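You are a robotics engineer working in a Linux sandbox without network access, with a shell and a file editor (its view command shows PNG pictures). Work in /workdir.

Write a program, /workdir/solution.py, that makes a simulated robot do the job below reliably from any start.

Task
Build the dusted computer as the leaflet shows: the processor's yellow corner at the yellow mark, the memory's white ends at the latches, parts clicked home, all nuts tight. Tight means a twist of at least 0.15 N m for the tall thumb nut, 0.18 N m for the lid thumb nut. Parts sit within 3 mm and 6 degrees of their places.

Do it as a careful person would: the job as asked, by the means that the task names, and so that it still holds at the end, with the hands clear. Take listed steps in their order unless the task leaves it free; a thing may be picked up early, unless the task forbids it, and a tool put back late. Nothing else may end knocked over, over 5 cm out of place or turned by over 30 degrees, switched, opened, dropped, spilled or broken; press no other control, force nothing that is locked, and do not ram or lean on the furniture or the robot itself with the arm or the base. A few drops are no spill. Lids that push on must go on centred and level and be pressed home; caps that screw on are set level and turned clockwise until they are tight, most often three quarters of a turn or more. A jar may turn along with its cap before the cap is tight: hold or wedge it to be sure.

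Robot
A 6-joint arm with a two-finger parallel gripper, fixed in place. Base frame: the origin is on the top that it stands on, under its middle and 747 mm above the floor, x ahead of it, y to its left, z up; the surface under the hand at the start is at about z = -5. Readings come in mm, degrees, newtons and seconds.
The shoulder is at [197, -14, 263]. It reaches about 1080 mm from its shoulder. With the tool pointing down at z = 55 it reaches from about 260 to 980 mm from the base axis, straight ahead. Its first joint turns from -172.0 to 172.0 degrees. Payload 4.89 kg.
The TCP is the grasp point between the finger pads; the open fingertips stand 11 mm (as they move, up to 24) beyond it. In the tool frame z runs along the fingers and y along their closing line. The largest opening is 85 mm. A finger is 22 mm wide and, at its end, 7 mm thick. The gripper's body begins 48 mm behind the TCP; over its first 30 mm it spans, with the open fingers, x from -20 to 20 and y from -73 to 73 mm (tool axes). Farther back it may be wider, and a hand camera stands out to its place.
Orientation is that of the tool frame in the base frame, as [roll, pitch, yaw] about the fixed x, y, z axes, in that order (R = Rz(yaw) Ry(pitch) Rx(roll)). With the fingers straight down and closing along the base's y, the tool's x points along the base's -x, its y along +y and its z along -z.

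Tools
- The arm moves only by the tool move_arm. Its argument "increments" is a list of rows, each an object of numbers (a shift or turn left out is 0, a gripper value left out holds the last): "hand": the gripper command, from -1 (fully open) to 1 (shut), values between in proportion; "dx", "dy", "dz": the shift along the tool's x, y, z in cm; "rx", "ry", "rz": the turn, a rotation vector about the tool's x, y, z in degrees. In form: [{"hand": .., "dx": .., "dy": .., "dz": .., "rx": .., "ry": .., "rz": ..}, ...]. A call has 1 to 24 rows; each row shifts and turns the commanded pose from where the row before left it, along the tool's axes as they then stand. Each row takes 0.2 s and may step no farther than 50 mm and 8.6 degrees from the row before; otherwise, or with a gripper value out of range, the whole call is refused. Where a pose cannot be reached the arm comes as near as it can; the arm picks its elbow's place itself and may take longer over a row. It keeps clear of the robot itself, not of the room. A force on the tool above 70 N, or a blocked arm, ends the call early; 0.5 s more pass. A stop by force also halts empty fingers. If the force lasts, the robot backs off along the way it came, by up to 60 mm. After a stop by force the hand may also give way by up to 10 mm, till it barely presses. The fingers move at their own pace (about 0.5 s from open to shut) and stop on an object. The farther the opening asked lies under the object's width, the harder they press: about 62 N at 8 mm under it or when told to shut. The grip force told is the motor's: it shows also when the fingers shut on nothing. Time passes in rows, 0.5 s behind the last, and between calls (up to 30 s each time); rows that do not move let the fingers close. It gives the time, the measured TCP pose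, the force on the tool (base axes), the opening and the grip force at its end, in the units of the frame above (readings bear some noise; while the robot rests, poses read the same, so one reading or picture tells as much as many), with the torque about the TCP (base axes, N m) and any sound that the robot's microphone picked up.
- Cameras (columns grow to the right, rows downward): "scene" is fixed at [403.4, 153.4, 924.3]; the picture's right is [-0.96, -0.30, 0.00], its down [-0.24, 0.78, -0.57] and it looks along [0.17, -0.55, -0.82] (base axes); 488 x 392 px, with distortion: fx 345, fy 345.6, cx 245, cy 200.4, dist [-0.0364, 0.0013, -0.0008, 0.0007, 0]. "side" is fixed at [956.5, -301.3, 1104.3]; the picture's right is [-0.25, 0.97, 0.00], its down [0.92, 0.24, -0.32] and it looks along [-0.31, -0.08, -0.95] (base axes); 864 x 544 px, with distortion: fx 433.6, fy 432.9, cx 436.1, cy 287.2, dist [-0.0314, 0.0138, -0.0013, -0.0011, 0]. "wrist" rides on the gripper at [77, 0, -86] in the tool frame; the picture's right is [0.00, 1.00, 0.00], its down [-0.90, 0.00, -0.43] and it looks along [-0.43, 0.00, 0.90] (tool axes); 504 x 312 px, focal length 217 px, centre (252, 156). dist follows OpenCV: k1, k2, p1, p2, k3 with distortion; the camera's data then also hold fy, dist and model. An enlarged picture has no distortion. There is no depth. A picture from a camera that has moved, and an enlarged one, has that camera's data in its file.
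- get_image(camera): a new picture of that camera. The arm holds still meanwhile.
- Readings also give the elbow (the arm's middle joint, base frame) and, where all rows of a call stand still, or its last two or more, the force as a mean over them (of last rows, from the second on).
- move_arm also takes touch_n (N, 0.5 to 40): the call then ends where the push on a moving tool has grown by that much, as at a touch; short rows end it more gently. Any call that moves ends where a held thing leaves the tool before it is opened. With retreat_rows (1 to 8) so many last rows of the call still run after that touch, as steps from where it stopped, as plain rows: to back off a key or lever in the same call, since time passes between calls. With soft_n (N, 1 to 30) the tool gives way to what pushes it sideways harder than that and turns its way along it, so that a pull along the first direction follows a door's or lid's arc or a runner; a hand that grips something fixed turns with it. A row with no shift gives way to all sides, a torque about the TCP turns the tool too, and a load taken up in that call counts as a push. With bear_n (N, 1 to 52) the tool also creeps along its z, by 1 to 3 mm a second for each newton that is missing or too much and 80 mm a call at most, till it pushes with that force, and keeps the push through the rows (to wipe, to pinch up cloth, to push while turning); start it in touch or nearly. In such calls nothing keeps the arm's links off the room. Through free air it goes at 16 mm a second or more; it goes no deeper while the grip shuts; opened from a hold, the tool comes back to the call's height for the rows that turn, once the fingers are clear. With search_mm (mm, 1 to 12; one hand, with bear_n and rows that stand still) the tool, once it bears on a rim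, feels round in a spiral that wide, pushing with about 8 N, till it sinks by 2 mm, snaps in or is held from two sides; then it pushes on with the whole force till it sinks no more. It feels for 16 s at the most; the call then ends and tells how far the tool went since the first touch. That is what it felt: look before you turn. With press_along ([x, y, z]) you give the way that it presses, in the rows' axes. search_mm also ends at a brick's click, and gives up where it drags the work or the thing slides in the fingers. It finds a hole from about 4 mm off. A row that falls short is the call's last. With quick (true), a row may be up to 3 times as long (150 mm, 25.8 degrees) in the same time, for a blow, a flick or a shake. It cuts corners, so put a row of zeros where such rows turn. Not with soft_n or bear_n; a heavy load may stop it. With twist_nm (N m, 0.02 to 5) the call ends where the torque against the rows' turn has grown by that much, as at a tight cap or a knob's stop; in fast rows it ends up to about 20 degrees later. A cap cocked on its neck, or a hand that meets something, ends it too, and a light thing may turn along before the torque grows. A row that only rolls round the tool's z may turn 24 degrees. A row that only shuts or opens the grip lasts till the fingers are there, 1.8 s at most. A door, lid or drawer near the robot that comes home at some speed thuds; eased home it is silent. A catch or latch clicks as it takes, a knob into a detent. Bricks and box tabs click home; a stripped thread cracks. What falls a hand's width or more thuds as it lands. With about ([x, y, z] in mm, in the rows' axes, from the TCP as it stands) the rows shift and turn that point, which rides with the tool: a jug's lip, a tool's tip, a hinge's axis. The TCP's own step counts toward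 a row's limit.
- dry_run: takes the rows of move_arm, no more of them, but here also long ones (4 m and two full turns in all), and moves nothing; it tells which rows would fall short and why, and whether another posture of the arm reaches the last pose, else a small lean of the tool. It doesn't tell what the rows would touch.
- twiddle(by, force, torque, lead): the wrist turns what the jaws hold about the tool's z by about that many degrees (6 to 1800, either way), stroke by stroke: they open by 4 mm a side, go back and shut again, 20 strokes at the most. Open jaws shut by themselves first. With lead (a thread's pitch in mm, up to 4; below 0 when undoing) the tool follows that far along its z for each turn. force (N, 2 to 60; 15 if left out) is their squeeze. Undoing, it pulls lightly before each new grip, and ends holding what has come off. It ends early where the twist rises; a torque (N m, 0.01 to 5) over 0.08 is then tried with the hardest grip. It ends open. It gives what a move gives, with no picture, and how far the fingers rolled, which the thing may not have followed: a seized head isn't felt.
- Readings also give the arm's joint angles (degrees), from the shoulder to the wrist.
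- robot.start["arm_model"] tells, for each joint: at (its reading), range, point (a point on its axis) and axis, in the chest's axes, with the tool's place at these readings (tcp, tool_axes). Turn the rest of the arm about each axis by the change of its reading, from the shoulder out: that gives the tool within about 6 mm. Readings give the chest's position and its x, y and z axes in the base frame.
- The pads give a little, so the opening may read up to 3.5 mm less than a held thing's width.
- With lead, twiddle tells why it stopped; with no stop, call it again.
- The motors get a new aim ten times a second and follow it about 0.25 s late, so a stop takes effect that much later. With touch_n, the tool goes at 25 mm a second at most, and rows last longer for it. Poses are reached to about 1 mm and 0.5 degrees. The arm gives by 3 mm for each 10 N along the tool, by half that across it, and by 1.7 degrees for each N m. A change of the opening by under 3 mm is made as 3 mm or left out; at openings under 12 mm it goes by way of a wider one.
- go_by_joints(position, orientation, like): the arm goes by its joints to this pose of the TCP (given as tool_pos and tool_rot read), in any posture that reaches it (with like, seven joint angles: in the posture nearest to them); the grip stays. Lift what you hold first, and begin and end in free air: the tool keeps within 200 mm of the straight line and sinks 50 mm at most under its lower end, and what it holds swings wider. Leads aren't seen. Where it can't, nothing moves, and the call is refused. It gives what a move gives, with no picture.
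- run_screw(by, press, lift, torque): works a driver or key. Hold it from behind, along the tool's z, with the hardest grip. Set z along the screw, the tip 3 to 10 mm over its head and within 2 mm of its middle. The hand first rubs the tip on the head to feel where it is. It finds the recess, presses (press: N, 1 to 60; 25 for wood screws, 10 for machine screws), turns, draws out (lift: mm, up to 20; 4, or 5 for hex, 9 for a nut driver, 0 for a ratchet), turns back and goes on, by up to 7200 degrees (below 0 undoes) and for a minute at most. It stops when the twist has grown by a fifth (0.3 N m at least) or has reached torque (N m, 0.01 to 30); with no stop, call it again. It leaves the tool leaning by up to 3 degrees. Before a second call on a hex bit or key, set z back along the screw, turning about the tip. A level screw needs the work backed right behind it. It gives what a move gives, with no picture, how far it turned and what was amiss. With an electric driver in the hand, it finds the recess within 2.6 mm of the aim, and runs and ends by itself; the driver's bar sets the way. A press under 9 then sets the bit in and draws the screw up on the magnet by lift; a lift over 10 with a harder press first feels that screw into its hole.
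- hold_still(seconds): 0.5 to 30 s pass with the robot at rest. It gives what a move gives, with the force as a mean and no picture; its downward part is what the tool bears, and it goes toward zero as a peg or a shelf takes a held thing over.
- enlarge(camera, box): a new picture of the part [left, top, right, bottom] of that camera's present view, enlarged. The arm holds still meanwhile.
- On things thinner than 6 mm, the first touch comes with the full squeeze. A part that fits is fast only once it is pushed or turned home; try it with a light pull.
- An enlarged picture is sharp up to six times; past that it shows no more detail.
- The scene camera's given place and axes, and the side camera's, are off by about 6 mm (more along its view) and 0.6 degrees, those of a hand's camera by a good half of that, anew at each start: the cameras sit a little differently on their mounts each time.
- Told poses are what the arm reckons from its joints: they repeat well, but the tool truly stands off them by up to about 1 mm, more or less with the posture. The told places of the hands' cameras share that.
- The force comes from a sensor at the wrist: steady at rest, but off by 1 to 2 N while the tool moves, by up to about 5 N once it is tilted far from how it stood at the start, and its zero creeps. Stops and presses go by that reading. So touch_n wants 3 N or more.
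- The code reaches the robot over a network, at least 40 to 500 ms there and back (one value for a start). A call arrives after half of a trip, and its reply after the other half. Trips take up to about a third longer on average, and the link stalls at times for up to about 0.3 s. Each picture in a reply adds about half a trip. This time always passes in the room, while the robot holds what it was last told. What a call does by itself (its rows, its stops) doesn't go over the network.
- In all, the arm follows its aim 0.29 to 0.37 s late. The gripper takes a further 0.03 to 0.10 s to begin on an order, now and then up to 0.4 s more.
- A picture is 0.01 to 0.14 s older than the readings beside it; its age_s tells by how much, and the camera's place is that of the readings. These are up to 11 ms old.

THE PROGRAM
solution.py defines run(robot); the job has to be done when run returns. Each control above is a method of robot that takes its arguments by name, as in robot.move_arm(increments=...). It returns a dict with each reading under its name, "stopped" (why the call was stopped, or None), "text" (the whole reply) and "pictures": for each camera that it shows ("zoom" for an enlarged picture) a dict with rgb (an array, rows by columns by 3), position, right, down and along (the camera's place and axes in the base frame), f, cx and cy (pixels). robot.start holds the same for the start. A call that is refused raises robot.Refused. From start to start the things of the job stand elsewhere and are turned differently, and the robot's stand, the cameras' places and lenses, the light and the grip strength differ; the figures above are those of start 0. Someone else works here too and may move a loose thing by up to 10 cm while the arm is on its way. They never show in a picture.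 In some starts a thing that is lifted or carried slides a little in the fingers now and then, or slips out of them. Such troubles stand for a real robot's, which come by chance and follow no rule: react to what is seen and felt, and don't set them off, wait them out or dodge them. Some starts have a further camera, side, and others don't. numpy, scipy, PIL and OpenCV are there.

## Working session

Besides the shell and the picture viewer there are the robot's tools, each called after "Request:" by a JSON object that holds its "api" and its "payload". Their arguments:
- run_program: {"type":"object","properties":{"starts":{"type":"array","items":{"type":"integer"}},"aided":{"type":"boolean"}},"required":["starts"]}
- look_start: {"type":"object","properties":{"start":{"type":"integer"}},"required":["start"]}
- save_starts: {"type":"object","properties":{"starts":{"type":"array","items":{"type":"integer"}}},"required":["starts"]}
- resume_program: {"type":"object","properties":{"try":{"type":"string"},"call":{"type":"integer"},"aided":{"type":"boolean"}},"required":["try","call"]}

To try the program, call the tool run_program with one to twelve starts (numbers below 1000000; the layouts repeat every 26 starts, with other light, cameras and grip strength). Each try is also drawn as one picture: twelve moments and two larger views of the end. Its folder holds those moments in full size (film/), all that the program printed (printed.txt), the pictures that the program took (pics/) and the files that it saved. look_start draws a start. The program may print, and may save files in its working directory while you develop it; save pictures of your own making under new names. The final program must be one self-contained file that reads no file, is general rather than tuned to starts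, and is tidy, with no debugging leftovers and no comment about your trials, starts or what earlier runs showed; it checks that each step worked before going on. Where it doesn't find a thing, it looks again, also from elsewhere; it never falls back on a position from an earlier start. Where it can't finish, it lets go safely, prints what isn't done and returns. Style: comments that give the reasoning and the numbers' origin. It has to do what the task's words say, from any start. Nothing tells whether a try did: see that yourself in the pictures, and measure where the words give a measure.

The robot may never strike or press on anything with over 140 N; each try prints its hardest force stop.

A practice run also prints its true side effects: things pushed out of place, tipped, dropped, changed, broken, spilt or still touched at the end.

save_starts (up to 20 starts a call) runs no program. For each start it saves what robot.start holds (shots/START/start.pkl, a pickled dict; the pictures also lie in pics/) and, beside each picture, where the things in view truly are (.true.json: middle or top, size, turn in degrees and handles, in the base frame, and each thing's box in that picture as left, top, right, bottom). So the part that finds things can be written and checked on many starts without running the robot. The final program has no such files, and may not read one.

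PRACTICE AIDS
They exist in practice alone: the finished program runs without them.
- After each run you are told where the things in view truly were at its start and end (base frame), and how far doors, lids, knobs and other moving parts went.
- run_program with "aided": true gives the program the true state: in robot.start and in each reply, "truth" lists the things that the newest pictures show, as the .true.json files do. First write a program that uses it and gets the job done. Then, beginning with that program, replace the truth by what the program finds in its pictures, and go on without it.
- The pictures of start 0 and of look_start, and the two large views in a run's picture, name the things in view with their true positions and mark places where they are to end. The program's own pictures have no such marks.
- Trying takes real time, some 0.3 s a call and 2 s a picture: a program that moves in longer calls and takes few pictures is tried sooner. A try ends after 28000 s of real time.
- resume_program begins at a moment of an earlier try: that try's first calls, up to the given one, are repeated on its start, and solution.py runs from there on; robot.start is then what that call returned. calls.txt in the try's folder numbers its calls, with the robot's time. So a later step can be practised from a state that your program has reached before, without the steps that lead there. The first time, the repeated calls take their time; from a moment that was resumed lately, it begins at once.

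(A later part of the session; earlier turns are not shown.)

```bash
cd /workdir && cat src/35_search.py && cat src/60_arm.py
```

```text
# ------------------------------------------------------------------ search
# A part that has fallen may lie any way up on anything. It is found as the pose
# that best covers the colours and edges which the known things leave unexplained.

CELL = 3  # pixels
SHADING = np.float32([0.2, 0.25, 0.5])  # how much a plain surface's hues vary with the light on it
ANYHOW = (4, 4, 4, 8, 8, 8)  # how far a pose from the search may be off


class Clues:
    """What a view tells of where a shape of some colours may be, on a coarse grid of its pixels."""

    def __init__(self, view, colours, others, table):
        self.view, self.eye, self.colours = view, view.camera[:3, 3], colours
        self.size = tuple(view.size[::-1] // CELL)
        self.pixels = CELL * (lattice(*map(range, self.size))[:, ::-1] + 0.5)
        ground = view.on_plane(self.pixels, table.height)
        shares = np.float32([np.zeros(len(ground))] + [
            share for shape, T in [*view.blinds, *others]
            for share in shape.crossings(apply(inv(T), ground), apply(inv(T), self.eye), 0)])
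        self.heights = table.height + shares.max(0) * (self.eye[2] - table.height)  # nothing lower can show
        solids, hues = shares.argmax(0), sample(view.hues, self.pixels)[:, :3]
        known = np.maximum(view.likeness("mat", ground), table.inland(ground) < -35)
        for solid in np.unique(solids[solids > 0]):
            # A solid has the colour that most of its pixels have; its rim may be a cell off.
            near = cv2.dilate(np.uint8(solids == solid).reshape(self.size), np.ones((3, 3))).ravel() > 0
            beyond = (hues[near] - np.median(hues[solids == solid], axis=0)) / SHADING
            known[near] = np.maximum(known[near], np.exp(-(beyond ** 2).sum(1)))
        like = np.array([view.likeness(colour, ground) for colour in colours])
        self.evidence = np.float32((like + like.max(0)) / 2 * (1.3 - known) - 0.3)
        self.edges = self.strange_edges(others)

    def strange_edges(self, others):
        """The edges that belong to no known thing, as complex numbers with twice their angle."""
        slopes = cv2.Sobel(self.view.tones, -1, 0, 1) - 1j * cv2.Sobel(self.view.tones, -1, 1, 0)
        edges = (slopes ** 2).sum(2) / 16
        edges /= abs(edges) + (1.5 * FAINT_EDGE) ** 2
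        edges = cv2.resize(np.dstack([edges.real, edges.imag]), self.size[::-1], interpolation=cv2.INTER_AREA)
        weight = np.ones(self.size, np.float32)
        for shape, T in others:
            _, pixels, normals = self.view.outline(shape, T, others)
            half = normals[:, ::-1] * (1, -1) * shape.spacing * self.view.scale(T[:3, 3]) / 2
            cv2.polylines(weight, list(np.int32(np.stack([pixels - half, pixels + half], 1) // CELL)), False, 0.3, 2)
        return edges * weight[..., None]

    def places(self, count, heights):
        """Points between two heights that the colours suggest."""
        weights = np.maximum(cv2.GaussianBlur(self.evidence.max(0).reshape(self.size), (0, 0), 3).ravel(), 0.03) ** 2
        picked = RANDOM.choice(len(weights), count, p=weights / weights.sum())
        return self.view.on_plane(self.pixels[picked], RANDOM.uniform(*heights, (count, 1)))

    def cells(self, points):
        """The cell of each point, and whether the point can show there."""
        pixels = self.view.project(points)
        inside = self.view.inside(pixels, CELL)
        cells = (pixels // CELL @ (1, self.size[1]) * inside).astype(int)
        return cells, inside & (points[..., 2] > self.heights[cells] - 2)

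    def cover(self, points, normals, colours):
        """The evidence that each row of surface points covers."""
        cells, shows = self.cells(points)
        facing = np.maximum(normals @ unit(self.eye - points[:, 0])[..., None], 0)[..., 0]
        return (self.evidence[colours, cells] * facing * shows).mean(1)

    def trace(self, points, tangents, blur):
        """How well each row of edge points runs along the picture's edges, blurred by so many mm."""
        blur = max(0.8, blur * self.view.focal / self.eye[2] / CELL)
        edges = blur * (cv2.GaussianBlur(self.edges, (0, 0), blur) @ np.complex64([1, 1j])).ravel()
        cells, shows = self.cells(points)
        sight, along = (points - self.eye) @ self.view.camera[:3, :3], tangents @ self.view.camera[:3, :3]
        along = (along - sight * (along / sight)[..., 2:]) @ (1, -1j, 0)
        return (np.clip((edges[cells] * along ** 2).real, 0, 0.4) * shows).mean(1)


def climb(clues, shape, turns, heights, freedom, edge_weight):
    """Likely poses of a shape, best first. They begin with some turns and climb by ever smaller random steps.

    freedom tells which of the three shifts and three turns may change.
    """
    skin, normals = shape.skin(90)
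    colours = np.argmin([norm(skin[:, None] + 4 * normals[:, None] - shape.spots[colour]).min(1)
                         for colour in clues[0].colours], axis=0)
    middle, some = skin.mean(0), RANDOM.permutation(len(shape.points))[:70]
    size, brood = norm(skin - middle).mean(), 30
    places = np.vstack([clue.places(len(turns) // len(clues), heights) for clue in clues])
    for step in np.geomspace(0.6, 0.02, 30):  # radians, and shares of the shape's size
        spread, scores = turns.transpose(0, 2, 1), 0
        faces = places[:, None] + (skin - middle) @ spread, normals @ spread, colours
        edges = places[:, None] + (shape.points[some] - middle) @ spread, shape.tangents[some] @ spread
        for clue in clues:
            scores = scores + clue.cover(*faces) + (edge_weight and edge_weight * clue.trace(*edges, step * size / 4))
        best = brood * np.arange(len(scores) // brood) + scores.reshape(-1, brood).argmax(1)
        poses, brood = [pose(turns[k], places[k]) @ shift(*-middle) for k in sorted(best, key=lambda k: -scores[k])], 8
        steps = RANDOM.normal(0, step, (len(best), brood, 6)) * np.linspace(0, 1, brood)[:, None]
        steps = (steps * freedom * (RANDOM.random(steps.shape) < 0.6)).reshape(-1, 6)
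        places = np.repeat(places[best], brood, 0) + size * steps[:, :3]
        turns = Rotation.from_rotvec(steps[:, 3:]).as_matrix() @ np.repeat(turns[best], brood, 0)
    return poses


def distinct(shape, poses, most):
    """The first poses of a list whose silhouettes differ, as told by the moments of the edge points."""
    chosen = {}
    for k, T in enumerate(poses):
        points = apply(T, shape.points)
        moments = np.r_[points.mean(0), 3 * np.cov(points.T).ravel() / shape.extent]
        if len(chosen) < most and all(norm(moments - other) > 3 * len(chosen) for other in chosen.values()):
            chosen[k] = moments
    return [poses[k] for k in chosen]


def likeliest_flip(fits):
    """Of fits with much the same silhouette, one that explains more edges is the likelier."""
    return max(fits, key=lambda fit: fit.merit * fit.count ** 0.5)


def locate(views, thing, hunches, others, table, top):
    """The best fit of a thing that may lie anyhow, up to a height; hunches are poses that are worth a try."""
    shape, centre = thing.shape, shift(*thing.corners().mean(0))

    def judged(fit):
        # What floats or sinks into something is less likely, and what is mostly hidden fits by chance more easily.
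        points = apply(fit.T, shape.points)
        gap = min(points[:, 2].min() - table.height, *(s.distance(apply(inv(T), points)).min() for s, T in others))
        fit.merit = (fit.support * min(1, fit.count / len(points) / len(views) / 0.45) ** 0.5
                     * (1 + 2 * colour_score(views, shape, fit.T, others)) / 3 * (1 - min(abs(gap), 4) ** 2 / 120))
        return fit

    def fits_from(guesses):
        return [judged(fit_edges(views, shape, guess, ANYHOW, 3, others, centre)) for guess in guesses]

    def best_from(guesses):
        T = best_of(fits_from(guesses)).T
        return likeliest_flip(fits_from(T @ flip for flip in thing.flips()))

    colours = [colour for colour in shape.spots if not colour.startswith("not")]
    clues, best = [Clues(view, colours, others, table) for view in views], best_from(hunches)
    count = 600 * len(views)
    for tilted, edge_weight in ((0, 1), (1, 0), (1, 1), (1, 3), (1, 0.3)):
        if best.merit > 0.72:
            break
        turns = Rotation.random(count, RANDOM).as_matrix() if tilted else np.array([
            (turn(Z, RANDOM.uniform(0, 360)) @ thing.rests[k // 30 % len(thing.rests)])[:3, :3] for k in range(count)])
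        poses = climb(clues, shape, turns, (table.height, top), (1, 1, 1, tilted, tilted, 1), edge_weight)
        fit = best_from(distinct(shape, poses, 8))
        DEV.log("round", tilted, edge_weight, fit.T, fit.support, fit.merit)
        if fit.merit > best.merit:
            best = best_of([fit, judged(fit_closely(views, shape, fit.T, ANYHOW, others, centre))])
    return best
# --------------------------------------------------------------------- arm

class Trouble(Exception):
    """A step did not work."""


class Slip(Trouble):
    """The held thing has left the jaws."""


class Hopeless(Trouble):
    """Trying again would not help."""


MOST_ROWS, ROW_MM, ROW_DEGREES = 24, 45, 8  # within move_arm's limits
GIVE = np.array([0.15, 0.15, 0.28])  # mm by which the arm yields to each newton, sideways and upward


def straight(start, goal, pace):
    """Poses along a straight line, pace mm apart."""
    distance, angle = apart(start, goal)
    count = int(np.ceil(max(distance / pace, angle / min(ROW_DEGREES, pace / 2)) - 1e-6))
    return [blend(start, goal, (k + 1) / count) for k in range(count)]


class Arm:
    """The robot's controls in terms of poses, and its latest readings."""

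    def __init__(self, robot):
        self.robot = robot
        self.kinematics = Kinematics(robot.start)
        self.held_width = 0.0
        self.snapped = False  # stays set from the sound of a part going home till it is cleared
        self.rest()
        self.aim = self.tool  # where the arm is told to be, as far as that is known
        picture = robot.get_image(camera="wrist")["pictures"]["wrist"]
        self.size, self.focal = np.array(picture["rgb"].shape[1::-1]), picture["f"]
        self.told_lens = inv(self.tool) @ camera_pose(picture)
        self.mount = Mount()

    def _note(self, reply):
        self.reply = reply
        self.tool = pose(Rotation.from_euler("xyz", reply["tool_rot"], degrees=True).as_matrix(), reply["tool_pos"])
        self.opening, self.force = reply["grip_width"], np.array(reply["ft_force"])
        self.stopped, self.twist = reply["stopped"], reply["ft_torque"][2]
        self.snapped |= any(line.startswith("heard") and ("snap" in line or "click" in line)
                            for line in reply["text"].splitlines())

    def call(self, control, **arguments):
        try:
            self._note(getattr(self.robot, control)(**arguments))
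        except self.robot.Refused as refusal:
            raise Trouble(f"a move was refused ({refusal})") from None
        DEV.call(self, control, arguments)
        # The jaws may close a little and still hold: on a nut's flats, or on the processor's cap.
        if self.opening < max(self.held_width - 6, self.held_width / 2) and self.held_width:
            self.held_width, self.aim = 0.0, self.tool
            raise Slip("it slipped out of the fingers")

    def rest(self):
        self.call("hold_still", seconds=0.5)

    @property
    def lens(self):
        """The hand camera's true pose in the tool frame."""
        return self.told_lens @ self.mount.error

    def follow(self, poses, **options):
        """Run through poses, one row each; False if the move was stopped or fell short."""
        while poses:
            poses = straight(self.aim, poses[0], ROW_MM)[:-1] + poses
            leg, poses = [self.aim, *poses[:MOST_ROWS]], poses[MOST_ROWS:]
            steps = [to_twist(inv(a) @ b) * (0.1, 0.1, 0.1, 1, 1, 1) for a, b in itertools.pairwise(leg)]
            rows = [dict(zip(("dx", "dy", "dz", "rx", "ry", "rz"), step.tolist())) for step in steps]
            self.call("move_arm", increments=rows, **options)
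            miss = apart(leg[-1], self.tool)[0]
            if self.stopped or miss > 8:
                self.aim = self.tool
                return False
            # A small miss is mostly chance; making up for all of it would only add to the next one.
            self.aim = blend(leg[-1], self.tool, 0.35 if miss < 1.5 else 1)
        return True

    def line(self, goal, pace=20, **options):
        """Go straight to a pose by pace mm a row."""
        return self.follow(straight(self.aim, goal, pace), **options)

    def rise(self, height, pace=20, **options):
        return self.line(shift(z=height) @ self.aim, pace, **options)

    def settle(self, goal, distance=0.35, angle=0.3):
        """Come down on a pose afresh till the miss is small: the arm ignores steps under a millimetre."""
        force = self.force
        for _ in range(8):
            miss = goal[:3, 3] - self.tool[:3, 3]
            askew = apart(self.tool, goal)[1] > angle
            if norm(miss * (1, 1, 0.5)) < distance and not askew or norm(self.force - force) > 3:
                return
            self.follow([shift(z=2) @ goal @ turn(Z, 1.2 * askew), goal, goal])

    def bear(self, force):
        """Push straight down with a force for a while, yielding to the side load that the arm's bending makes."""
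        step = self.tool[:3, :3].T @ (GIVE * self.force * (0.1, 0.1, 0))
        rows = [dict(zip(("dx", "dy", "dz"), step.tolist()))] + [{"dz": 0.0}] * 4
        self.call("move_arm", increments=rows, bear_n=force, press_along=(-self.tool[2, :3]).tolist())
        self.aim = self.tool

    def wipe(self, way, force):
        """Move by a level shift while pushing straight down with a force."""
        step = self.tool[:3, :3].T @ way / 30
        self.call("move_arm", increments=[dict(zip(("dx", "dy", "dz"), step.tolist()))] * 3,
                  bear_n=force, press_along=(-self.tool[2, :3]).tolist())
        self.aim = self.tool

    def ease(self):
        """Take the push off, or the bent arm would spring on when the jaws open."""
        for _ in range(4):
            if norm(self.force) > 4.5:
                self.line(shift(*GIVE * self.force) @ self.aim, 3)
                self.aim = self.tool

    def roll(self, step, count, **options):
        """Turn the tool about its own axis, clockwise as seen from above."""
        self.call("move_arm", increments=[{"rz": float(step)}] * count, **options)
        self.aim = self.tool

    def jaws(self, opening):
        self.held_width = 0.0
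        if abs(opening - self.opening) > 1:
            self.call("move_arm", increments=[{"hand": float(np.clip(1 - 2 * opening / OPEN, -1, 1))}])

    def grip(self, *widths):
        """Shut the jaws and give which of some widths they have found; if none, open them again."""
        opening = self.opening
        self.jaws(0)
        for width in widths:
            if -3.5 < self.opening - width < 1.5:
                self.held_width = self.opening
                return width
        return self.jaws(opening)

    def picture(self, zoom=1, corner=(0, 0), tiles=(1, 1)):
        """A view from the hand's camera, put together from enlarged tiles that begin at a corner."""
        whole = picture = self.robot.get_image(camera="wrist")["pictures"]["wrist"]
        if zoom > 1:
            width, height = self.size
            rgb = np.zeros((tiles[1] * height, tiles[0] * width, 3), np.uint8)
            for i, j in np.ndindex(*tiles):
                box = np.r_[corner, corner] + np.array([i, j, i + 1, j + 1]) * np.r_[self.size, self.size] // zoom
                tile = self.robot.enlarge(camera="wrist", box=box.tolist())["pictures"]["zoom"]
                # Each tile has its own exposure; the whole picture tells how to even that out.
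                gain = whole["rgb"][box[1]:box[3], box[0]:box[2]].mean() / max(tile["rgb"].mean(), 1)
                rgb[j * height:, i * width:][:height, :width] = np.clip(gain * tile["rgb"] + 0.5, 0, 255)
                if i == j == 0:
                    picture = dict(tile, rgb=rgb)
        # The arm still creeps when a move reports, so the picture tells its pose better.
        self.tool = camera_pose(picture) @ inv(self.told_lens)
        return View(picture, self.mount, [(hand_shape(self.opening), self.tool)])

    def close_up(self, points, most_tiles=4):
        """The most enlarged view that shows the points in so many tiles."""
        local = apply(inv(self.tool @ self.lens), points)
        pixels = np.clip(self.size / 2 + self.focal * local[:, :2] / np.maximum(local[:, 2:], 1), 0, self.size)
        for zoom in (6, 4, 3, 2, 1):
            tile = self.size // zoom
            tiles = np.clip(np.ceil(np.ptp(pixels, axis=0) / tile), 1, zoom).astype(int)
            if tiles.prod() <= most_tiles:
                corner = np.clip((pixels.min(0) + pixels.max(0) - tiles * tile) / 2, 0, self.size - tiles * tile)
                return self.picture(zoom, corner.astype(int), tiles)
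```

```bash
cd /workdir && cat src/70_bench.py && cat tools/loc2.py tools/st.py tools/ed.py
```

```text
# ------------------------------------------------------------------- bench

TRAVEL_MARGIN = 20  # mm that the arm keeps from everything on its way
UNSEEN_HEIGHT = 40  # of a loose part, which someone may have put anywhere
MOST_BEND = 157.5  # of the elbow; beyond it the wrist meets the shoulder
MOST_SPLAY = 138  # of the wrist; from about 145 degrees on the open hand meets the forearm
LEAST_GAP = 0.3  # between the fingers and what lies beside a part
NO_WAY = (np.inf, None, None)
EASY_REACH = (340, 900)  # from the first joint


def first(entry):
    return entry[0]


def leaning_cost(tool):
    return angle_between(tool[:3, 2], -Z) ** 2 / 60


class Bench:
    """Where things are, and how the arm gets about among them."""

    def __init__(self, arm):
        self.arm = arm
        self.frame = Thing("frame", frame_shape())
        self.holder = Thing("holder", holder_shape())
        self.parts = kit(self.frame, self.holder)
        self.lid = next(part for part in self.parts if part.name == "lid")
        self.leaflet = Thing("leaflet", leaflet_shape(), bulk=leaflet_bulk())
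        self.walls = [(stand_shape(), UPRIGHT)]  # these have their margins built in
        self.height = -5.0  # of the mat, as the task tells it, till it has been measured
        self.mat = None  # its pose and half its size
        self.held, self.in_hand = None, None
        self.mishaps = []  # tool poses at which a step has failed

    def standing(self, without):
        things = (self.frame, self.holder, self.leaflet, *self.parts)
        return [t for t in things if not t.missing and t is not self.held and t not in without]

    def obstacles(self, *without):
        """The shapes and poses of what is in the arm's way."""
        return [(t.bulk, t.T) for t in self.standing(without)]

    def screens(self, *without):
        """The same for what is in the camera's way, which the lid's pane is not."""
        return [(t.shape if t.shape.solids else t.bulk, t.T) for t in self.standing(without)]

    def load(self, thing):
        """A thing and all that it carries."""
        return [thing, *(t for part in self.parts if part.on is thing for t in self.load(part))]

    def move(self, thing, T):
        """Note a new pose for a thing, and for all that it carries."""
        for part in self.load(thing)[1:]:
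            part.T = T @ inv(thing.T) @ part.T
        thing.T, thing.missing = T, False

    def carrier(self, part):
        """The frame or the holder if a part lies on it, else None."""
        for base in (self.frame, self.holder):
            if (abs(apply(inv(base.T), part.middle)) < base.corners()[-1])[:2].all():
                return base
        return None

    def clearance(self, tool, opening, obstacles, load=None, floor=0):
        """The least gap between the robot, with a load's points (tool frame), and the table or the obstacles."""
        solution = self.arm.kinematics.solve(tool)
        if solution is None or solution[1] < 3 or solution[0][3] > MOST_BEND or solution[0][5] > MOST_SPLAY:
            return -np.inf
        balls = hand_balls(round(opening))
        if load is not None:
            balls = np.vstack([balls, np.c_[load, np.zeros(len(load))]])
        # The links are known less well than the hand, so they count as 10 mm thicker.
        links = [np.c_[np.linspace(a, b, 2 + int(norm(b - a) / 40)), np.full(2 + int(norm(b - a) / 40), radius + 10)]
                 for a, b, radius in solution[2]]
        balls = np.vstack([np.c_[apply(tool, balls[:, :3]), balls[:, 3]], *links])
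        # The hand must be able to open wherever it is, or the arm would swerve to keep clear of the robot.
        wide = np.vstack([balls, np.c_[apply(tool, hand_balls(OPEN)[::3, :3]), hand_balls(OPEN)[::3, 3]]])
        if any((wall.distance(apply(inv(T), wide[:, :3])) < wide[:, 3]).any() for wall, T in self.walls):
            return -np.inf
        gaps = balls[:, 2] - self.height - floor
        for shape, T in obstacles:
            local = apply(inv(T), balls[:, :3])
            if (norm(local) - balls[:, 3]).min() < shape.extent + 2 * TRAVEL_MARGIN:
                gaps = np.minimum(gaps, shape.distance(local))
        return (gaps - balls[:, 3]).min()

    def is_free(self, tool, margin=TRAVEL_MARGIN):
        load = apply(self.in_hand, self.held.shape.points[::3]) if self.held else None
        return self.clearance(tool, self.arm.opening, self.obstacles(), load, UNSEEN_HEIGHT) > margin

    def free_above(self, tool):
        """The nearest free pose above a pose; at the end of its reach the arm has to draw in as it rises."""
        inward = unit((self.arm.kinematics.root - tool[:3, 3]) * (1, 1, 0))
        tools = (shift(*rise * way) @ tool for way in (Z, Z + inward / 2) for rise in range(0, 350, 10))
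        return next((T for T in tools if self.is_free(T, TRAVEL_MARGIN + 5)), tool)

    def route(self, start, goal):
        """Rows from one free pose to another: straight in the joints, with the arm raised as need be."""
        kinematics = self.arm.kinematics
        ends = [kinematics.solve(T) for T in (start, goal)]
        if None in ends:
            return None
        begin, end = ends[0][0], ends[1][0]
        # The wrist makes up for the shoulder and the elbow, so that the tool keeps its lean.
        raisings = [-np.array([0, shoulder, 0, elbow, shoulder + elbow, 0, 0])
                    for shoulder, elbow in ((0, 0), (8, 0), (0, 14), (16, 0), (26, 0), (0, 30), (40, 0))]
        for up, down in sorted(itertools.product(raisings, repeat=2), key=lambda pair: -np.sum(pair)):
            rows = []
            for a, b in itertools.pairwise((begin, begin + up, end + down, end)):
                for count in itertools.count(int(abs(b - a).max() / ROW_DEGREES + 0.999)):
                    leg = [kinematics.tool_at(joints) for joints in np.linspace(a, b, count + 1)]
                    if all(np.less(apart(*pair), (ROW_MM, ROW_DEGREES)).all() for pair in itertools.pairwise(leg)):
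                        break
                rows += leg[1:]
            if all(self.is_free(T) for T in rows):
                return rows
        return None

    def travel(self, goal):
        """Up into free air, across, and down to a pose."""
        start, end = self.free_above(self.arm.aim), self.free_above(goal)
        rows = self.route(start, end)
        if rows is None:
            raise Trouble("there is no free way for the arm")
        rows = [self.arm.aim, *straight(self.arm.aim, start, 25), *rows]
        if not (self.arm.follow(rows[1:]) and self.arm.follow(straight(end, goal, 10), touch_n=6)):
            reached = np.argmin([sum(apart(self.arm.tool, T)) for T in rows])
            self.arm.line(rows[max(reached - 1, 0)])
            raise Trouble("the arm was stopped on its way")

    def effort(self, tool, start=None):
        """The largest turn of a joint on the way to a pose."""
        here, there = map(self.arm.kinematics.solve, (self.arm.tool if start is None else start, tool))
        return abs(here[0] - there[0]).max() if here and there else np.inf

    def awkwardness(self, part, tool, opening):
        """What speaks against having the hand at a part with a tool pose: infinite if it cannot get there."""
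        obstacles, tightness, strain = self.obstacles(part), 0, 0
        for rise in (2.5, 9, 25, 60):
            gap = self.clearance(shift(z=rise) @ tool, opening, obstacles)
            if gap < LEAST_GAP:
                return np.inf
            joints, spare, _ = self.arm.kinematics.solve(shift(z=rise) @ tool)
            tightness += 1.5 * max(0, min(rise, 8) - gap) ** 1.5 + 50 * (gap < 1.5)
            near_limit = max(0, 20 - spare, 3 * (joints[3] - 150), 100 * (joints[5] + 2.5 - MOST_SPLAY))
            strain = max(strain, near_limit + max(0, abs(joints[6]) - 150) / 2)
        mishaps = sum(np.less(apart(tool, mishap), (15, 20)).all() for mishap in self.mishaps)
        return tightness + strain + leaning_cost(tool) + 40 * mishaps

    def picks(self, part, choice, T, rest=UPRIGHT):
        """Six grips, turned differently, for taking a part from a pose to a rest, as (cost, grip), best first."""
        def least_cost(grip):
            return grip.cost + leaning_cost(T @ grip.T) + leaning_cost(rest @ grip.T)

        picks = []
        for grip in sorted(choice, key=least_cost):
            alike = [pick for pick in picks if apart(grip.coming, pick[1].coming)[1] < 4]
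            if least_cost(grip) < min(map(first, alike + picks[5:]), default=np.inf) - 2:
                cost = grip.cost + self.awkwardness(part, T @ grip.coming, grip.opening) + leaning_cost(rest @ grip.T)
                if cost < min(map(first, alike), default=np.inf):
                    picks = sorted([(cost, grip), *(pick for pick in picks if pick not in alike)], key=first)[:6]
        return [(cost - leaning_cost(rest @ grip.T), grip) for cost, grip in picks]

    def ways(self, part, T, picks, seats):
        """All (cost, grip, seat) for taking a part from a pose to one of some seats."""
        ways = [(cost + self.awkwardness(part, seat.pose @ grip.T, grip.opening)
                 + self.effort(seat.pose @ grip.T, T @ grip.coming) / 20, grip, seat)
                for (cost, grip), seat in itertools.product(picks, seats)]
        return [way for way in ways if way[0] < np.inf]

    def direct_way(self, part, T):
        """The best way to build a part in from a pose, or NO_WAY."""
        if T[2, 2] < 0.8:
            return NO_WAY
        return min(self.ways(part, T, self.picks(part, part.grips, T), part.seats), key=first, default=NO_WAY)

    def inland(self, points):
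        """How far each point is inside the mat's rim."""
        T, half = self.mat
        return (half - abs(apply(inv(T), points)[:, :2])).min(1)

    def room(self, part, points):
        """How far each point is from other things and from the mat's rim."""
        gaps = [shape.distance(apply(inv(T), points)) for shape, T in self.obstacles(part) + self.walls]
        return np.min([self.inland(points), *gaps], axis=0)

    def stretch(self, points):
        """How far points are out of easy reach."""
        distance = norm((points - self.arm.kinematics.root)[..., :2])
        return abs(distance - np.clip(distance, *EASY_REACH))

    def free_spots(self, part, near):
        """Places on the mat in easy reach, roomy ones near a point first."""
        spots = lattice(*[np.arange(-600, 600, 20)] * 2, (0,)) + (*self.frame.T[:2, 3], self.height)
        spots = spots[self.stretch(spots) == 0]
        room, chosen = self.room(part, spots), []
        for k in np.argsort(norm(spots - near) / 15 - np.minimum(room, 75)):
            if room[k] > 25 and len(chosen) < 12 and all(norm(spots[k] - spot) > 50 for spot in chosen):
                chosen.append(spots[k])
        return chosen

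    def ways_down(self, part, T, picks, rest):
        """Ways to put a part down in a rest, roughly the best first."""
        if part.berth is not None and rest is UPRIGHT:
            yield from sorted(self.ways(part, T, picks, [part.berth, part.berth.turned(180)]), key=first)
        elif picks:
            spots = self.free_spots(part, T[:3, 3])
            for some in (spots[:2], spots[2:6], spots[6:]):
                poses = [flat(*spot, heading) @ rest for spot in some for heading in range(0, 360, 30)]
                seats = [Seat(None, P, 0) for P in poses if self.room(part, apply(P, part.shape.points[::9])).min() > 8]
                yield from sorted(self.ways(part, T, picks, seats), key=first)

    def way_round(self, part, T, may_shift=True, cramped=False):
        """The best way to put a part down in a handier rest, or else a handier place, or NO_WAY."""
        for rest in part.rests[:part.rank(T) + may_shift]:
            depth = part.berth.depth if part.berth is not None and rest is UPRIGHT else 0
            picks, tried = self.picks(part, part.fetching_grips(T, rest, depth, cramped), T, rest), set()
            for cost, grip, seat in self.ways_down(part, T, picks, rest):
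                if seat not in tried and len(tried) < 40:
                    tried.add(seat)
                    if (tips_over(rest) or self.direct_way(part, seat.pose) is not NO_WAY
                            or self.way_round(part, seat.pose, False) is not NO_WAY):
                        return cost, grip, seat
        return NO_WAY

    def way(self, part, T):
        """The best next step with a part from a pose: to build it in, or else to put it down better."""
        way = self.direct_way(part, T)
        return self.way_round(part, T) if way is NO_WAY else way

    def touches(self, part):
        """Tool poses that put the shut fingertips on top of a part, as (cost, point touched, tool)."""
        points, normals = part.shape.skin(300)
        top, touches, tried = normals @ part.T[2, :3] > 0.7, [], []
        for point, normal in zip(points[top], normals[top]):
            brink = part.shape.distance(point + 7 * np.cross(normal, [X, -X, Y, -Y, Z, -Z])).max()
            point = apply(part.T, point)
            if brink < 4 and all(norm(point - other) > part.shape.extent / 4 for other in tried):
                tried.append(point)
                turns = [(bearing(self.frame.T[:3, 0]) + heading, 0) for heading in range(0, 360, 45)]
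                turns += [(bearing(point - self.arm.kinematics.root), lean) for lean in (20, 40, 55)]
                tools = [flat(*point, heading) @ turn(X, 180) @ turn(Y, lean)
                         @ shift(x=HALF_PAD * (lean > 0), z=-fingertip(0)) for heading, lean in turns]
                touches += [(5 * brink + self.awkwardness(part, tool, 0), point, tool) for tool in tools
                            if self.clearance(shift(z=8) @ tool, 0, [(part.shape, part.T)]) > 1]
        return [touch for touch in touches if touch[0] < np.inf]

    def way_out(self, part):
        """How to draw a part that cannot be gripped to a roomier or nearer place: a tool pose on it, and a shift."""
        obstacles, points, pulls = self.obstacles(part), apply(part.T, part.shape.points), []

        def gap(pull):
            return min(shape.distance(apply(inv(T), points + pull)).min() for shape, T in obstacles)

        least_gap = np.clip(gap(0), -2, 0) - 1.5  # since a fit may be sunk a little into what it lies on
        for heading in range(0, 360, 30):
            for length in range(10, 250, 10):
                pull = length * (self.frame.T @ turn(Z, heading))[:3, 0]
                if gap(pull) < least_gap or self.inland([part.middle + pull]) < min(10, self.inland([part.middle])):
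                    break
                if length % 30 == 0:
                    next_cost = min(self.way(part, shift(*pull) @ part.lie)[0], 400)
                    pulls.append((next_cost + self.stretch(part.middle + pull) - min(gap(pull), 40) + length / 2, pull))
        DEV.log("pulls", sorted((round(c), *np.round(self.frame.T[:3, :2].T @ p)) for c, p in pulls)[:6])
        touches = self.touches(part)
        for _, pull in sorted(pulls, key=first):
            # A part follows straight if it is drawn by a point ahead of its middle.
            ahead = part.middle + part.shape.extent / 3 * unit(pull)
            for _, _, tool in sorted(touches, key=lambda touch: touch[0] + norm(touch[1] - ahead) / 2)[:40]:
                if all(self.clearance(shift(z=2) @ T, 0, obstacles) > 1 for T in straight(tool, shift(*pull) @ tool, 10)):
                    return tool, pull
        raise Trouble("the hand cannot get at it")
"loc2.py run:call:part : rerun locate on the first stock views after a call"
exec(open('/workdir/tools/st.py').read())
DEV.log=lambda *a:None
for c in sys.argv[1:]:
    r,n,k=c.split(':');r=r.replace('_','_start');f=[f for f in sorted(glob.glob(f'runs/{r}/v*stock.pkl')) if int(f.split('/v')[1][:4])>int(n)][0];V=kept(f)[0]
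    b=bench_at(r,int(f.split('/v')[1][:4])-1);p=b.parts[int(k)];t=time.time()
    fit=Eyes(b).search(p,V,p.middle,120);print(c,p.name,fmt(fit.T),'%.2f %.2f %.0fs'%(fit.support,fit.merit,time.time()-t),'colour %.2f'%colour_score(V,p.shape,fit.T,b.screens(p)),fit.count/len(V)/len(p.shape.points))
"helpers: bench from a state file"
exec(open('/workdir/tools/dev.py').read())
class A: pass
def bench_at(r,n):
    f=[f for f in sorted(glob.glob(f'/workdir/runs/{r}/state*')) if int(f[-8:-4])<=n][-1];st=pickle.load(open(f,'rb'))
    a=A();a.kinematics=Kinematics(start(0));a.opening=85;a.mount=Mount();b=Bench(a)
    a.mount.error,a.mount.mat,a.lens,b.height,b.mat=st['error'],st['mat'],st['lens']@st['error'],st['height'],st['free'];b.walls.append((wall_shape(),st['wall']))
    for t,T,m in zip((b.frame,b.holder,b.leaflet,*b.parts),st['T'],st['missing']): t.T=T;t.missing=m
    N={t.name:t for t in (b.frame,b.holder,b.parts[1])}
    for p,d,x,on in zip(b.parts,st['doubt'],st['built'],st['on']): p.doubt=AS_FOUND if d[2:]==AS_FOUND[2:] else d;p.built=x;p.on=N.get(on)
    return b
def fmt(x):
    e=Rotation.from_matrix(x[:3,:3]).as_euler('xyz',degrees=True);return '<%.1f %.1f %.1f|%.1f %.1f %.1f>'%(*x[:3,3],*e)
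def why(b,tool,opening,part):
    s=b.arm.kinematics.solve(tool)
    if s is None: return 'no ik'
    o='j%s'%s[0].round().astype(int)
    for k,(a,c,r) in enumerate(s[2]):
        for w,(wall,T) in enumerate(b.walls):
            d=wall.distance(apply(inv(T),np.linspace(a,c,9))).min()-r-10
            if d<15: o+=' link%d wall%d %.0f'%(k,w,d)
    W=b.walls;b.walls=[];o+=' gap %.1f'%b.clearance(tool,opening,b.obstacles(part));b.walls=W
    return o
class _D:
    def __getattr__(s,n): return (lambda *a:print('    ',*[fmt(x) if getattr(x,'shape',0)==(4,4) else str(x).replace('np.float64','') for x in a])) if n=='log' else (lambda *a,**k:None)
DEV=_D()
def sub(f,*pairs):
    import glob
    p=glob.glob(f'/workdir/src/{f}*')[0] if f[0].isdigit() else f;s=open(p).read()
    for a,b in zip(pairs[::2],pairs[1::2]):
        if isinstance(a,tuple):
            i=s.index(a[0]);j=s.index(a[1],i+1) if a[1] else len(s);s=s[:i]+b+s[j:]
        else:
            assert a in s,a
            s=s.replace(a,b,1)
    open(p,'w').write(s)
```

```bash
cd /workdir && cp -r src src_ctx9 && cat src/55_kit.py | head -130 && sed -n 1,60p src/30_vision.py
```

```text
# ------------------------------------------------------------------- grips

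OPEN = 85  # the jaws' widest opening
HALF_PAD = 11  # half the width of a finger
MOST_LEAN = 72  # of the tool; beyond it the wrist comes too near the table


class Grip:
    """A way to hold a part. T is the tool's pose in the part's frame.

    The jaws come with spare mm of room. If they come askew, they turn the part straight as they shut.
    """

    def __init__(self, fingertips, width, spare=12, cost=0, askew=0):
        self.T = fingertips @ shift(z=-fingertip(width))
        self.coming = turn(Z, askew) @ self.T
        self.width, self.opening, self.cost = width, min(width + spare + abs(askew), OPEN), cost + 5 * abs(askew)


def top_grips(width, point, headings, leans=(0,), depth=0, floor=1.8, **more):
    """Grips on an upright part: the fingertips reach depth beyond a point, but stay above floor.

    A heading is the camera's side, and a lean tips the fingers that way.
    """
    grips = []
    for heading, lean in itertools.product(headings, leans):
        tips = turn(Z, heading) @ shift(*point) @ turn(X, 180) @ turn(Y, lean) @ shift(z=depth)
        tips[2, 3] = max(tips[2, 3], floor + HALF_PAD * abs(tips[2, 0]))
        grips.append(Grip(tips, width, **more))
    return grips


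def slot_grips(width, height, headings, **more):
    """Grips for pressing a part into a slot: straight from above, unless the arm cannot get there so."""
    return [grip for lean in (0, -12, 12, -24, 24)
            for grip in top_grips(width, (0, 0, height), headings, (lean,), cost=4 * abs(lean), **more)]


ACROSS_X, ACROSS_Y, ALL_ROUND = (90, 270), (0, 180), range(0, 360, 20)
# Beyond 926 mm from its first joint, and close to it, the arm only gets there with the tool leaning.
FORWARD = (0, *range(10, 71, 5))
LEANS = (*FORWARD, *range(-10, -51, -5))


class Pinch:
    """Two opposite faces of a part. They are those across the y of a box with a pose T and a size."""

    def __init__(self, T, size):
        self.T, self.size = T, np.array(size, float)

    def grips(self, shape, grounds, askews, cramped):
        """Grips that keep the fingers above some grounds.

        A ground is a row that, times a point of the part, gives the point's height above that ground.
        For a cramped place there are many more grips, and the jaws come less wide open.
        """
        grounds, width = np.array(grounds) @ self.T, self.size[1]
        face = self.size * lattice(np.arange(-0.475, 0.5, 0.05), (0,), np.arange(-0.475, 0.5, 0.05))
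        whole = self.size[0] * self.size[2]
        spare, spacing, steps = (6.5, 1.5, 11) if cramped else (11, max(8, self.size[::2].max() / 4), 7)
        steps = np.linspace(-0.5, 0.5, steps)
        for tool in (turn(Y, angle) for angle in range(0, 360, 15 if cramped else 5)):
            side, way = tool[:3, 0], tool[:3, 2]
            if max(angle_between(way, -ground[:3]) for ground in grounds) > MOST_LEAN:
                continue
            tips = self.size * lattice(steps, (0,), steps)
            for *up, offset in grounds:
                lowest = tips @ up + offset - HALF_PAD * abs(side @ up) - (width / 2 + 7) * abs(up[1])
                tips += np.outer(np.maximum(-lowest, 0), (up[0], 0, up[2])) / (1 - up[1] ** 2)
            offsets = face - tips[:, None]
            area = whole * ((abs(offsets @ side) < HALF_PAD) & (abs(offsets @ way + 15) < 15)).mean(1)
            # A grip is the better the more the pads cover, up to 150 square mm, and the nearer it is to the middle.
            costs = 30 * np.maximum(1 - area / min(150, 0.7 * whole), 0) + norm(tips - 4 * way) / 4
            costs[area < 6] = np.inf
            while costs.min() < 42 and (cramped or (costs < np.inf).mean() > 1 / 8):
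                tip, cost = tips[costs.argmin()], costs.min()
                costs[norm(tips - tip) < spacing] = np.inf
                for flip in (0, 180):
                    grips = [Grip(self.T @ shift(*tip) @ tool @ turn(Z, flip), width, spare, cost, askew)
                             for askew in askews]
                    balls = hand_balls(width)
                    if (shape.distance(apply(grips[0].T, balls[:, :3])) > balls[:, 3] - 0.6).all():
                        yield from grips


def box_pinches(middle, size, axes):
    orders = [np.roll([0, 1, 2], 1 - "xyz".index(axis)) for axis in axes]
    return [Pinch(pose(np.eye(3)[:, order], middle), np.array(size)[order]) for order in orders]


def round_pinches(width, foot, top):
    return [Pinch(flat(0, 0, (foot + top) / 2, heading), (0.4 * width, width, top - foot))
            for heading in range(0, 180, 30)]


# --------------------------------------------------------------------- kit

# How far a thing may be from where it is thought to be: along and about its x, y and z.
ON_THE_MAT = (4, 4, 1.5, 0.03, 0.03, 5)  # or beside it, 2 mm lower
AS_FOUND = (2.5, 2.5, 0.1, 0.3, 0.3, 1.5)
ON_THE_PEDESTAL = (3, 3, 0.3, 0.03, 0.03, 4)
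LEANING_IN_X, LEANING_IN_Y = (0.5, 1.5, 0.1, 0.02, 4, 0.5), (1.5, 0.5, 0.1, 4, 0.02, 0.5)  # in the holder's slots
ANY_TURN = 1  # the period of a round thing
UPRIGHT = np.eye(4)
TIPPING = 0.36  # the slant at which the processor, set on its edge, tips face up by itself


def tips_over(rest):
    return np.isclose(rest[2, 2], TIPPING / np.hypot(1, TIPPING))


class Thing:
    """Something on the table; T is the pose in which it was last seen.

    period is the turn about its z after which it is the same. It can rest upright or with one of its
    own directions ups upward; rests are the poses that it then has on a level plane.
    """

    def __init__(self, name, shape, period=360, ups=(), usual=0, bulk=None):
        self.name, self.shape, self.period, self.bulk = name, shape, period, bulk or shape
        self.rests = [UPRIGHT]
        for up in ups:
            tipped = turn(X, 180) if up[2] == -1 else turn(unit(np.cross(up, Z)), angle_between(up, Z))
            middle = apply(tipped, self.corners().mean(0))
            self.rests.append(shift(*-middle[:2], -apply(tipped, shape.points)[:, 2].min()) @ tipped)
        self.usual = self.rests[usual]
        self.T, self.missing, self.doubt = None, True, ON_THE_MAT
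        self.on = None  # the thing that carries it

    def corners(self, margin=0.0):
# ------------------------------------------------------------------ vision

def camera_pose(picture):
    axes = np.array([picture["right"], picture["down"], picture["along"]], float).T
    return pose(Rotation.from_matrix(axes).as_matrix(), picture["position"])


def sample(image, pixels):
    """Bilinear samples at an array of pixel positions (pixel centres lie at halves)."""
    flat_pixels = (pixels.reshape(-1, 2) - 0.5).astype(np.float32)
    padded = np.zeros((-(-max(len(flat_pixels), 1) // 1024) * 1024, 2), np.float32)
    padded[:len(flat_pixels)] = flat_pixels
    values = cv2.remap(image, padded.reshape(-1, 1024, 2), None, cv2.INTER_LINEAR, borderMode=cv2.BORDER_REPLICATE)
    return values.reshape(len(padded), -1)[:len(flat_pixels)].reshape(pixels.shape[:-1] + image.shape[2:])


class Mount:
    """How a camera truly sits against how it is told to, its colour cast, and the mat's colour in its pictures."""

    def __init__(self):
        self.error = np.eye(4)
        self.cast = np.zeros(3, np.float32)  # logarithms of its gains for red, green and blue
        self.mat = None


class View:
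    """A picture with its camera. Blinds are (shape, pose) pairs that stand in its way."""

    def __init__(self, picture, mount, blinds=()):
        self.rgb = np.asarray(picture["rgb"])
        self.told, self.mount, self.blinds = camera_pose(picture), mount, list(blinds)
        self.focal, self.centre = picture["f"], np.array([picture["cx"], picture["cy"]])
        self.size = np.array(self.rgb.shape[1::-1])
        self.mat = np.log(np.float32(np.median(self.rgb, (0, 1)) if mount.mat is None else mount.mat) + 4) - mount.cast
        # The root evens out contrast between dark and bright things; the
        # scaling evens out the exposure.
        bright = max(np.percentile(self.rgb, 90), 30)
        self.tones = cv2.GaussianBlur(np.sqrt(self.rgb / bright).astype(np.float32), (0, 0), 0.7)

    @property
    def camera(self):
        return self.told @ self.mount.error

    @cached_property
    def hues(self):
        """For each pixel the logarithms of red / green, blue / green and brightness / the mat's,
        and how much that brightness varies within a few millimetres."""
        logs = np.log(cv2.GaussianBlur(self.rgb.astype(np.float32), (0, 0), 0.8) + 4) - self.mount.cast
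        bright = logs.mean(2) - self.mat.mean()
        width = 2 * self.focal / max(self.told[2, 3], 100)
        ripple = cv2.GaussianBlur(abs(bright - cv2.GaussianBlur(bright, (0, 0), width / 2)), (0, 0), 1.5 * width)
        return np.dstack([logs[..., 0] - logs[..., 1], logs[..., 2] - logs[..., 1], bright, ripple])

    def likeness(self, colour, points=None, shaded=False):
        """How like a colour the picture is, at points or all over, from 0 to 1; "not ..." is the reverse."""
        if colour.startswith("not "):
            return 1 - self.likeness(colour[4:], points)
        hues = self.hues if points is None else sample(self.hues, self.project(points))
        if colour == "striped":
            return np.clip(hues[..., 3] / 0.08 - 0.4, 0, 1)
```

```bash
cd /workdir && grep -n "refit\|TROUBLE\|locate" runs/038_start130/log.txt | cut -c1-190 | head -70
```

```text
14:1156 locate lid nut <504.2 -82.6 10.1|179.7 -0.8 0.1> sup 0.90 1324 merit 0.90 
18:1161 refit lid nut <503.8 -82.2 10.1|-180.0 -0.6 -22.4> sup 0.84 185 merit 0.84  by [-0.44 0.18 -0.00 0.03 0.26 0.00]
19:1161 refit lid nut <504.0 -82.3 -9.2|0.1 -0.5 -22.4> sup 0.87 135 merit 0.87  by [-0.08 0.01 -0.09 0.05 0.14 0.00]
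22:1166 refit lid nut <503.9 -82.3 10.1|-179.9 -0.4 -22.4> sup 0.85 367 merit 0.85  by [0.05 -0.06 -0.02 0.12 0.21 -0.00]
23:1166 refit lid nut <504.0 -82.3 -9.2|0.2 -0.4 -22.4> sup 0.86 267 merit 0.86  by [-0.03 0.02 -0.09 0.05 0.04 -0.00]
29:1177 refit lid nut <480.4 -81.9 79.2|58.5 -89.8 31.2> sup 0.19 159 merit 0.19 err [0.34 -0.39 2.17] by [0.13 0.08 0.00 -0.00 0.00 -0.00]
30:1177 refit lid nut <480.3 -82.4 76.8|57.9 -89.8 31.8> sup 0.77 164 merit 0.77 err [0.23 -0.91 -0.16] by [-0.03 -0.43 -2.42 -0.00 -0.00 -0.02]
31:1177 refit lid nut <480.3 -82.9 76.8|108.8 -89.9 -19.1> sup 0.77 164 merit 0.77 err [0.23 -1.44 -0.25] by [1.07 -0.02 2.45 0.00 0.13 0.01]
32:1177 refit lid nut <480.2 -83.8 76.8|177.6 -87.3 -87.8> sup 0.86 158 merit 0.86 err [0.21 -2.33 -0.54] by [0.49 -0.04 3.08 0.00 2.83 0.03]
43:1185 refit lid nut <480.1 -81.3 8.7|-179.9 -90.0 -90.6> sup 0.90 169 merit 0.56 err [0.06 0.18 0.70] by [0.67 0.55 0.64 -0.00 -0.00 -0.73]
44:1185 refit lid nut <479.9 -100.5 8.9|-0.0 -90.0 -90.5> sup 0.56 171 merit 0.56 err [0.01 -4.01 0.94] by [0.24 -0.01 0.01 -0.04 0.05 -0.00]
45:1185 TROUBLE lid nut the lid nut was not where it should be
57:1226 locate lid nut <479.8 -81.3 8.0|-83.7 -89.6 173.3> sup 0.80 1296 merit 0.75 err [-0.25 0.18 0.01]
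60:1229 refit lid nut <480.0 -81.1 8.0|0.0 -90.0 89.4> sup 0.97 169 merit 0.61 err [-0.03 0.39 0.04] by [0.21 -0.22 0.02 0.00 -0.00 -0.19]
61:1229 refit lid nut <479.8 -100.3 8.4|179.8 -90.0 89.6> sup 0.62 170 merit 0.62 err [-0.09 -3.82 0.45] by [0.40 -0.02 -0.01 -0.04 0.03 -0.00]
62:1229 TROUBLE lid nut the lid nut was not where it should be
79:1270 locate lid nut <479.7 -81.2 7.8|-134.2 -89.6 -136.2> sup 0.76 1300 merit 0.71 err [-0.35 0.28 -0.19]
82:1273 refit lid nut <480.1 -81.2 7.9|178.7 -90.0 -89.2> sup 0.93 169 merit 0.58 err [0.02 0.32 -0.15] by [0.03 -0.37 0.04 0.00 0.22 -0.16]
83:1273 refit lid nut <479.9 -100.4 8.3|-0.7 -89.9 -89.9> sup 0.60 170 merit 0.60 err [-0.02 -3.89 0.30] by [0.45 -0.01 -0.01 -0.03 0.03 -0.00]
84:1273 TROUBLE lid nut the lid nut was not where it should be
96:1314 locate lid nut <479.8 -81.8 7.6|-3.0 -87.1 92.5> sup 0.78 1267 merit 0.74 err [-0.28 -0.27 -0.00]
100:1318 refit lid nut <479.7 -81.3 7.8|0.1 -88.4 89.4> sup 0.92 197 merit 0.92 err [-0.36 0.20 0.01] by [0.55 0.08 0.04 0.00 -1.24 0.06]
101:1318 refit lid nut <479.5 -100.3 8.5|-179.8 -88.9 89.4> sup 0.74 200 merit 0.58 err [-0.43 -3.82 0.31] by [0.11 -0.04 0.17 0.02 0.59 0.00]
127:1369 locate lid nut <484.4 -111.7 10.1|-179.8 -1.1 0.1> sup 0.90 1493 merit 0.90 err [-0.44 0.29 -0.41]
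130:1373 refit lid nut <484.2 -111.6 10.1|-179.9 -0.8 9.4> sup 0.84 187 merit 0.84 err [-0.75 0.47 -0.43] by [-0.27 0.22 -0.01 0.09 0.32 0.00]
131:1373 refit lid nut <484.3 -111.5 -9.3|0.1 -0.7 9.4> sup 0.86 136 merit 0.86 err [-0.78 0.48 -4.81] by [-0.09 0.02 -0.18 0.05 0.09 0.00]
134:1378 refit lid nut <484.2 -111.7 10.1|-179.8 -0.5 9.4> sup 0.87 371 merit 0.87 err [-0.74 0.38 -0.41] by [0.01 -0.10 0.02 0.11 0.28 0.00]
135:1378 refit lid nut <484.2 -111.6 -9.3|0.2 -0.3 9.4> sup 0.86 269 merit 0.86 err [-0.81 0.39 -4.76] by [-0.13 0.01 -0.14 -0.02 0.19 0.00]
140:1383 TROUBLE lid nut it slipped out of the fingers
158:1426 locate lid nut <573.7 -169.9 -2.7|12.1 -1.0 173.1> sup 0.38 1161 merit 0.31 err [-0.02 -0.34 -3.37]
176:1469 locate lid nut <573.8 -170.8 -3.2|-18.4 -8.4 -36.9> sup 0.43 1141 merit 0.36 err [0.37 -0.33 -4.14]
185:1502 TROUBLE lid nut the arm was stopped on its way
203:1545 locate lid nut <572.8 -171.0 -3.1|18.9 9.0 131.3> sup 0.40 1145 merit 0.33 err [-0.07 -0.59 -4.12]
221:1588 locate lid nut <571.7 -166.4 15.3|162.2 13.0 102.2> sup 0.40 1494 merit 0.31 err [0.25 0.47 0.37]
230:1621 TROUBLE lid nut the arm was stopped on its way
248:1664 locate lid nut <575.8 -172.3 -2.3|8.1 -25.4 -99.1> sup 0.43 1113 merit 0.36 err [1.26 -0.95 -3.62]
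266:1707 locate lid nut <568.8 -170.9 14.8|-156.7 -41.9 -0.5> sup 0.41 1523 merit 0.35 err [-0.62 -0.01 1.68]
275:1740 TROUBLE lid nut the arm was stopped on its way
293:1783 locate lid nut <567.5 -169.3 16.8|168.3 37.9 177.9> sup 0.38 1538 merit 0.32 err [-1.90 0.02 3.02]
311:1826 locate lid nut <575.5 -168.5 -3.6|-8.0 -2.2 0.2> sup 0.39 1169 merit 0.33 err [1.18 0.54 -4.15]
320:1859 TROUBLE lid nut the arm was stopped on its way
338:1902 locate lid nut <570.7 -172.2 -1.4|27.0 24.5 101.4> sup 0.46 1196 merit 0.39 err [-0.52 -0.81 -3.32]
356:1945 locate lid nut <573.3 -171.0 -2.7|18.8 7.9 143.5> sup 0.45 1142 merit 0.39 err [-0.01 -0.43 -3.65]
365:1978 TROUBLE lid nut the arm was stopped on its way
383:2021 locate lid nut <572.3 -166.9 13.9|158.1 0.7 87.4> sup 0.40 1490 merit 0.31 err [1.05 0.87 -1.08]
398:2064 locate lid nut <567.9 -173.3 7.5|-89.2 21.4 -48.4> sup 0.85 1313 merit 0.75 err [-0.52 -0.34 -0.40]
402:2068 refit lid nut <567.8 -173.1 7.6|-3.1 -89.9 -136.0> sup 0.97 169 merit 0.61 err [-0.57 -0.23 -0.34] by [0.01 -0.11 0.06 -0.00 -0.61 -0.42]
403:2068 refit lid nut <582.3 -160.6 8.1|5.1 -89.9 35.8> sup 0.64 170 merit 0.64 err [2.63 2.52 0.07] by [0.39 -0.02 -0.02 0.01 0.15 -0.00]
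404:2068 TROUBLE lid nut the lid nut was not where it should be
```

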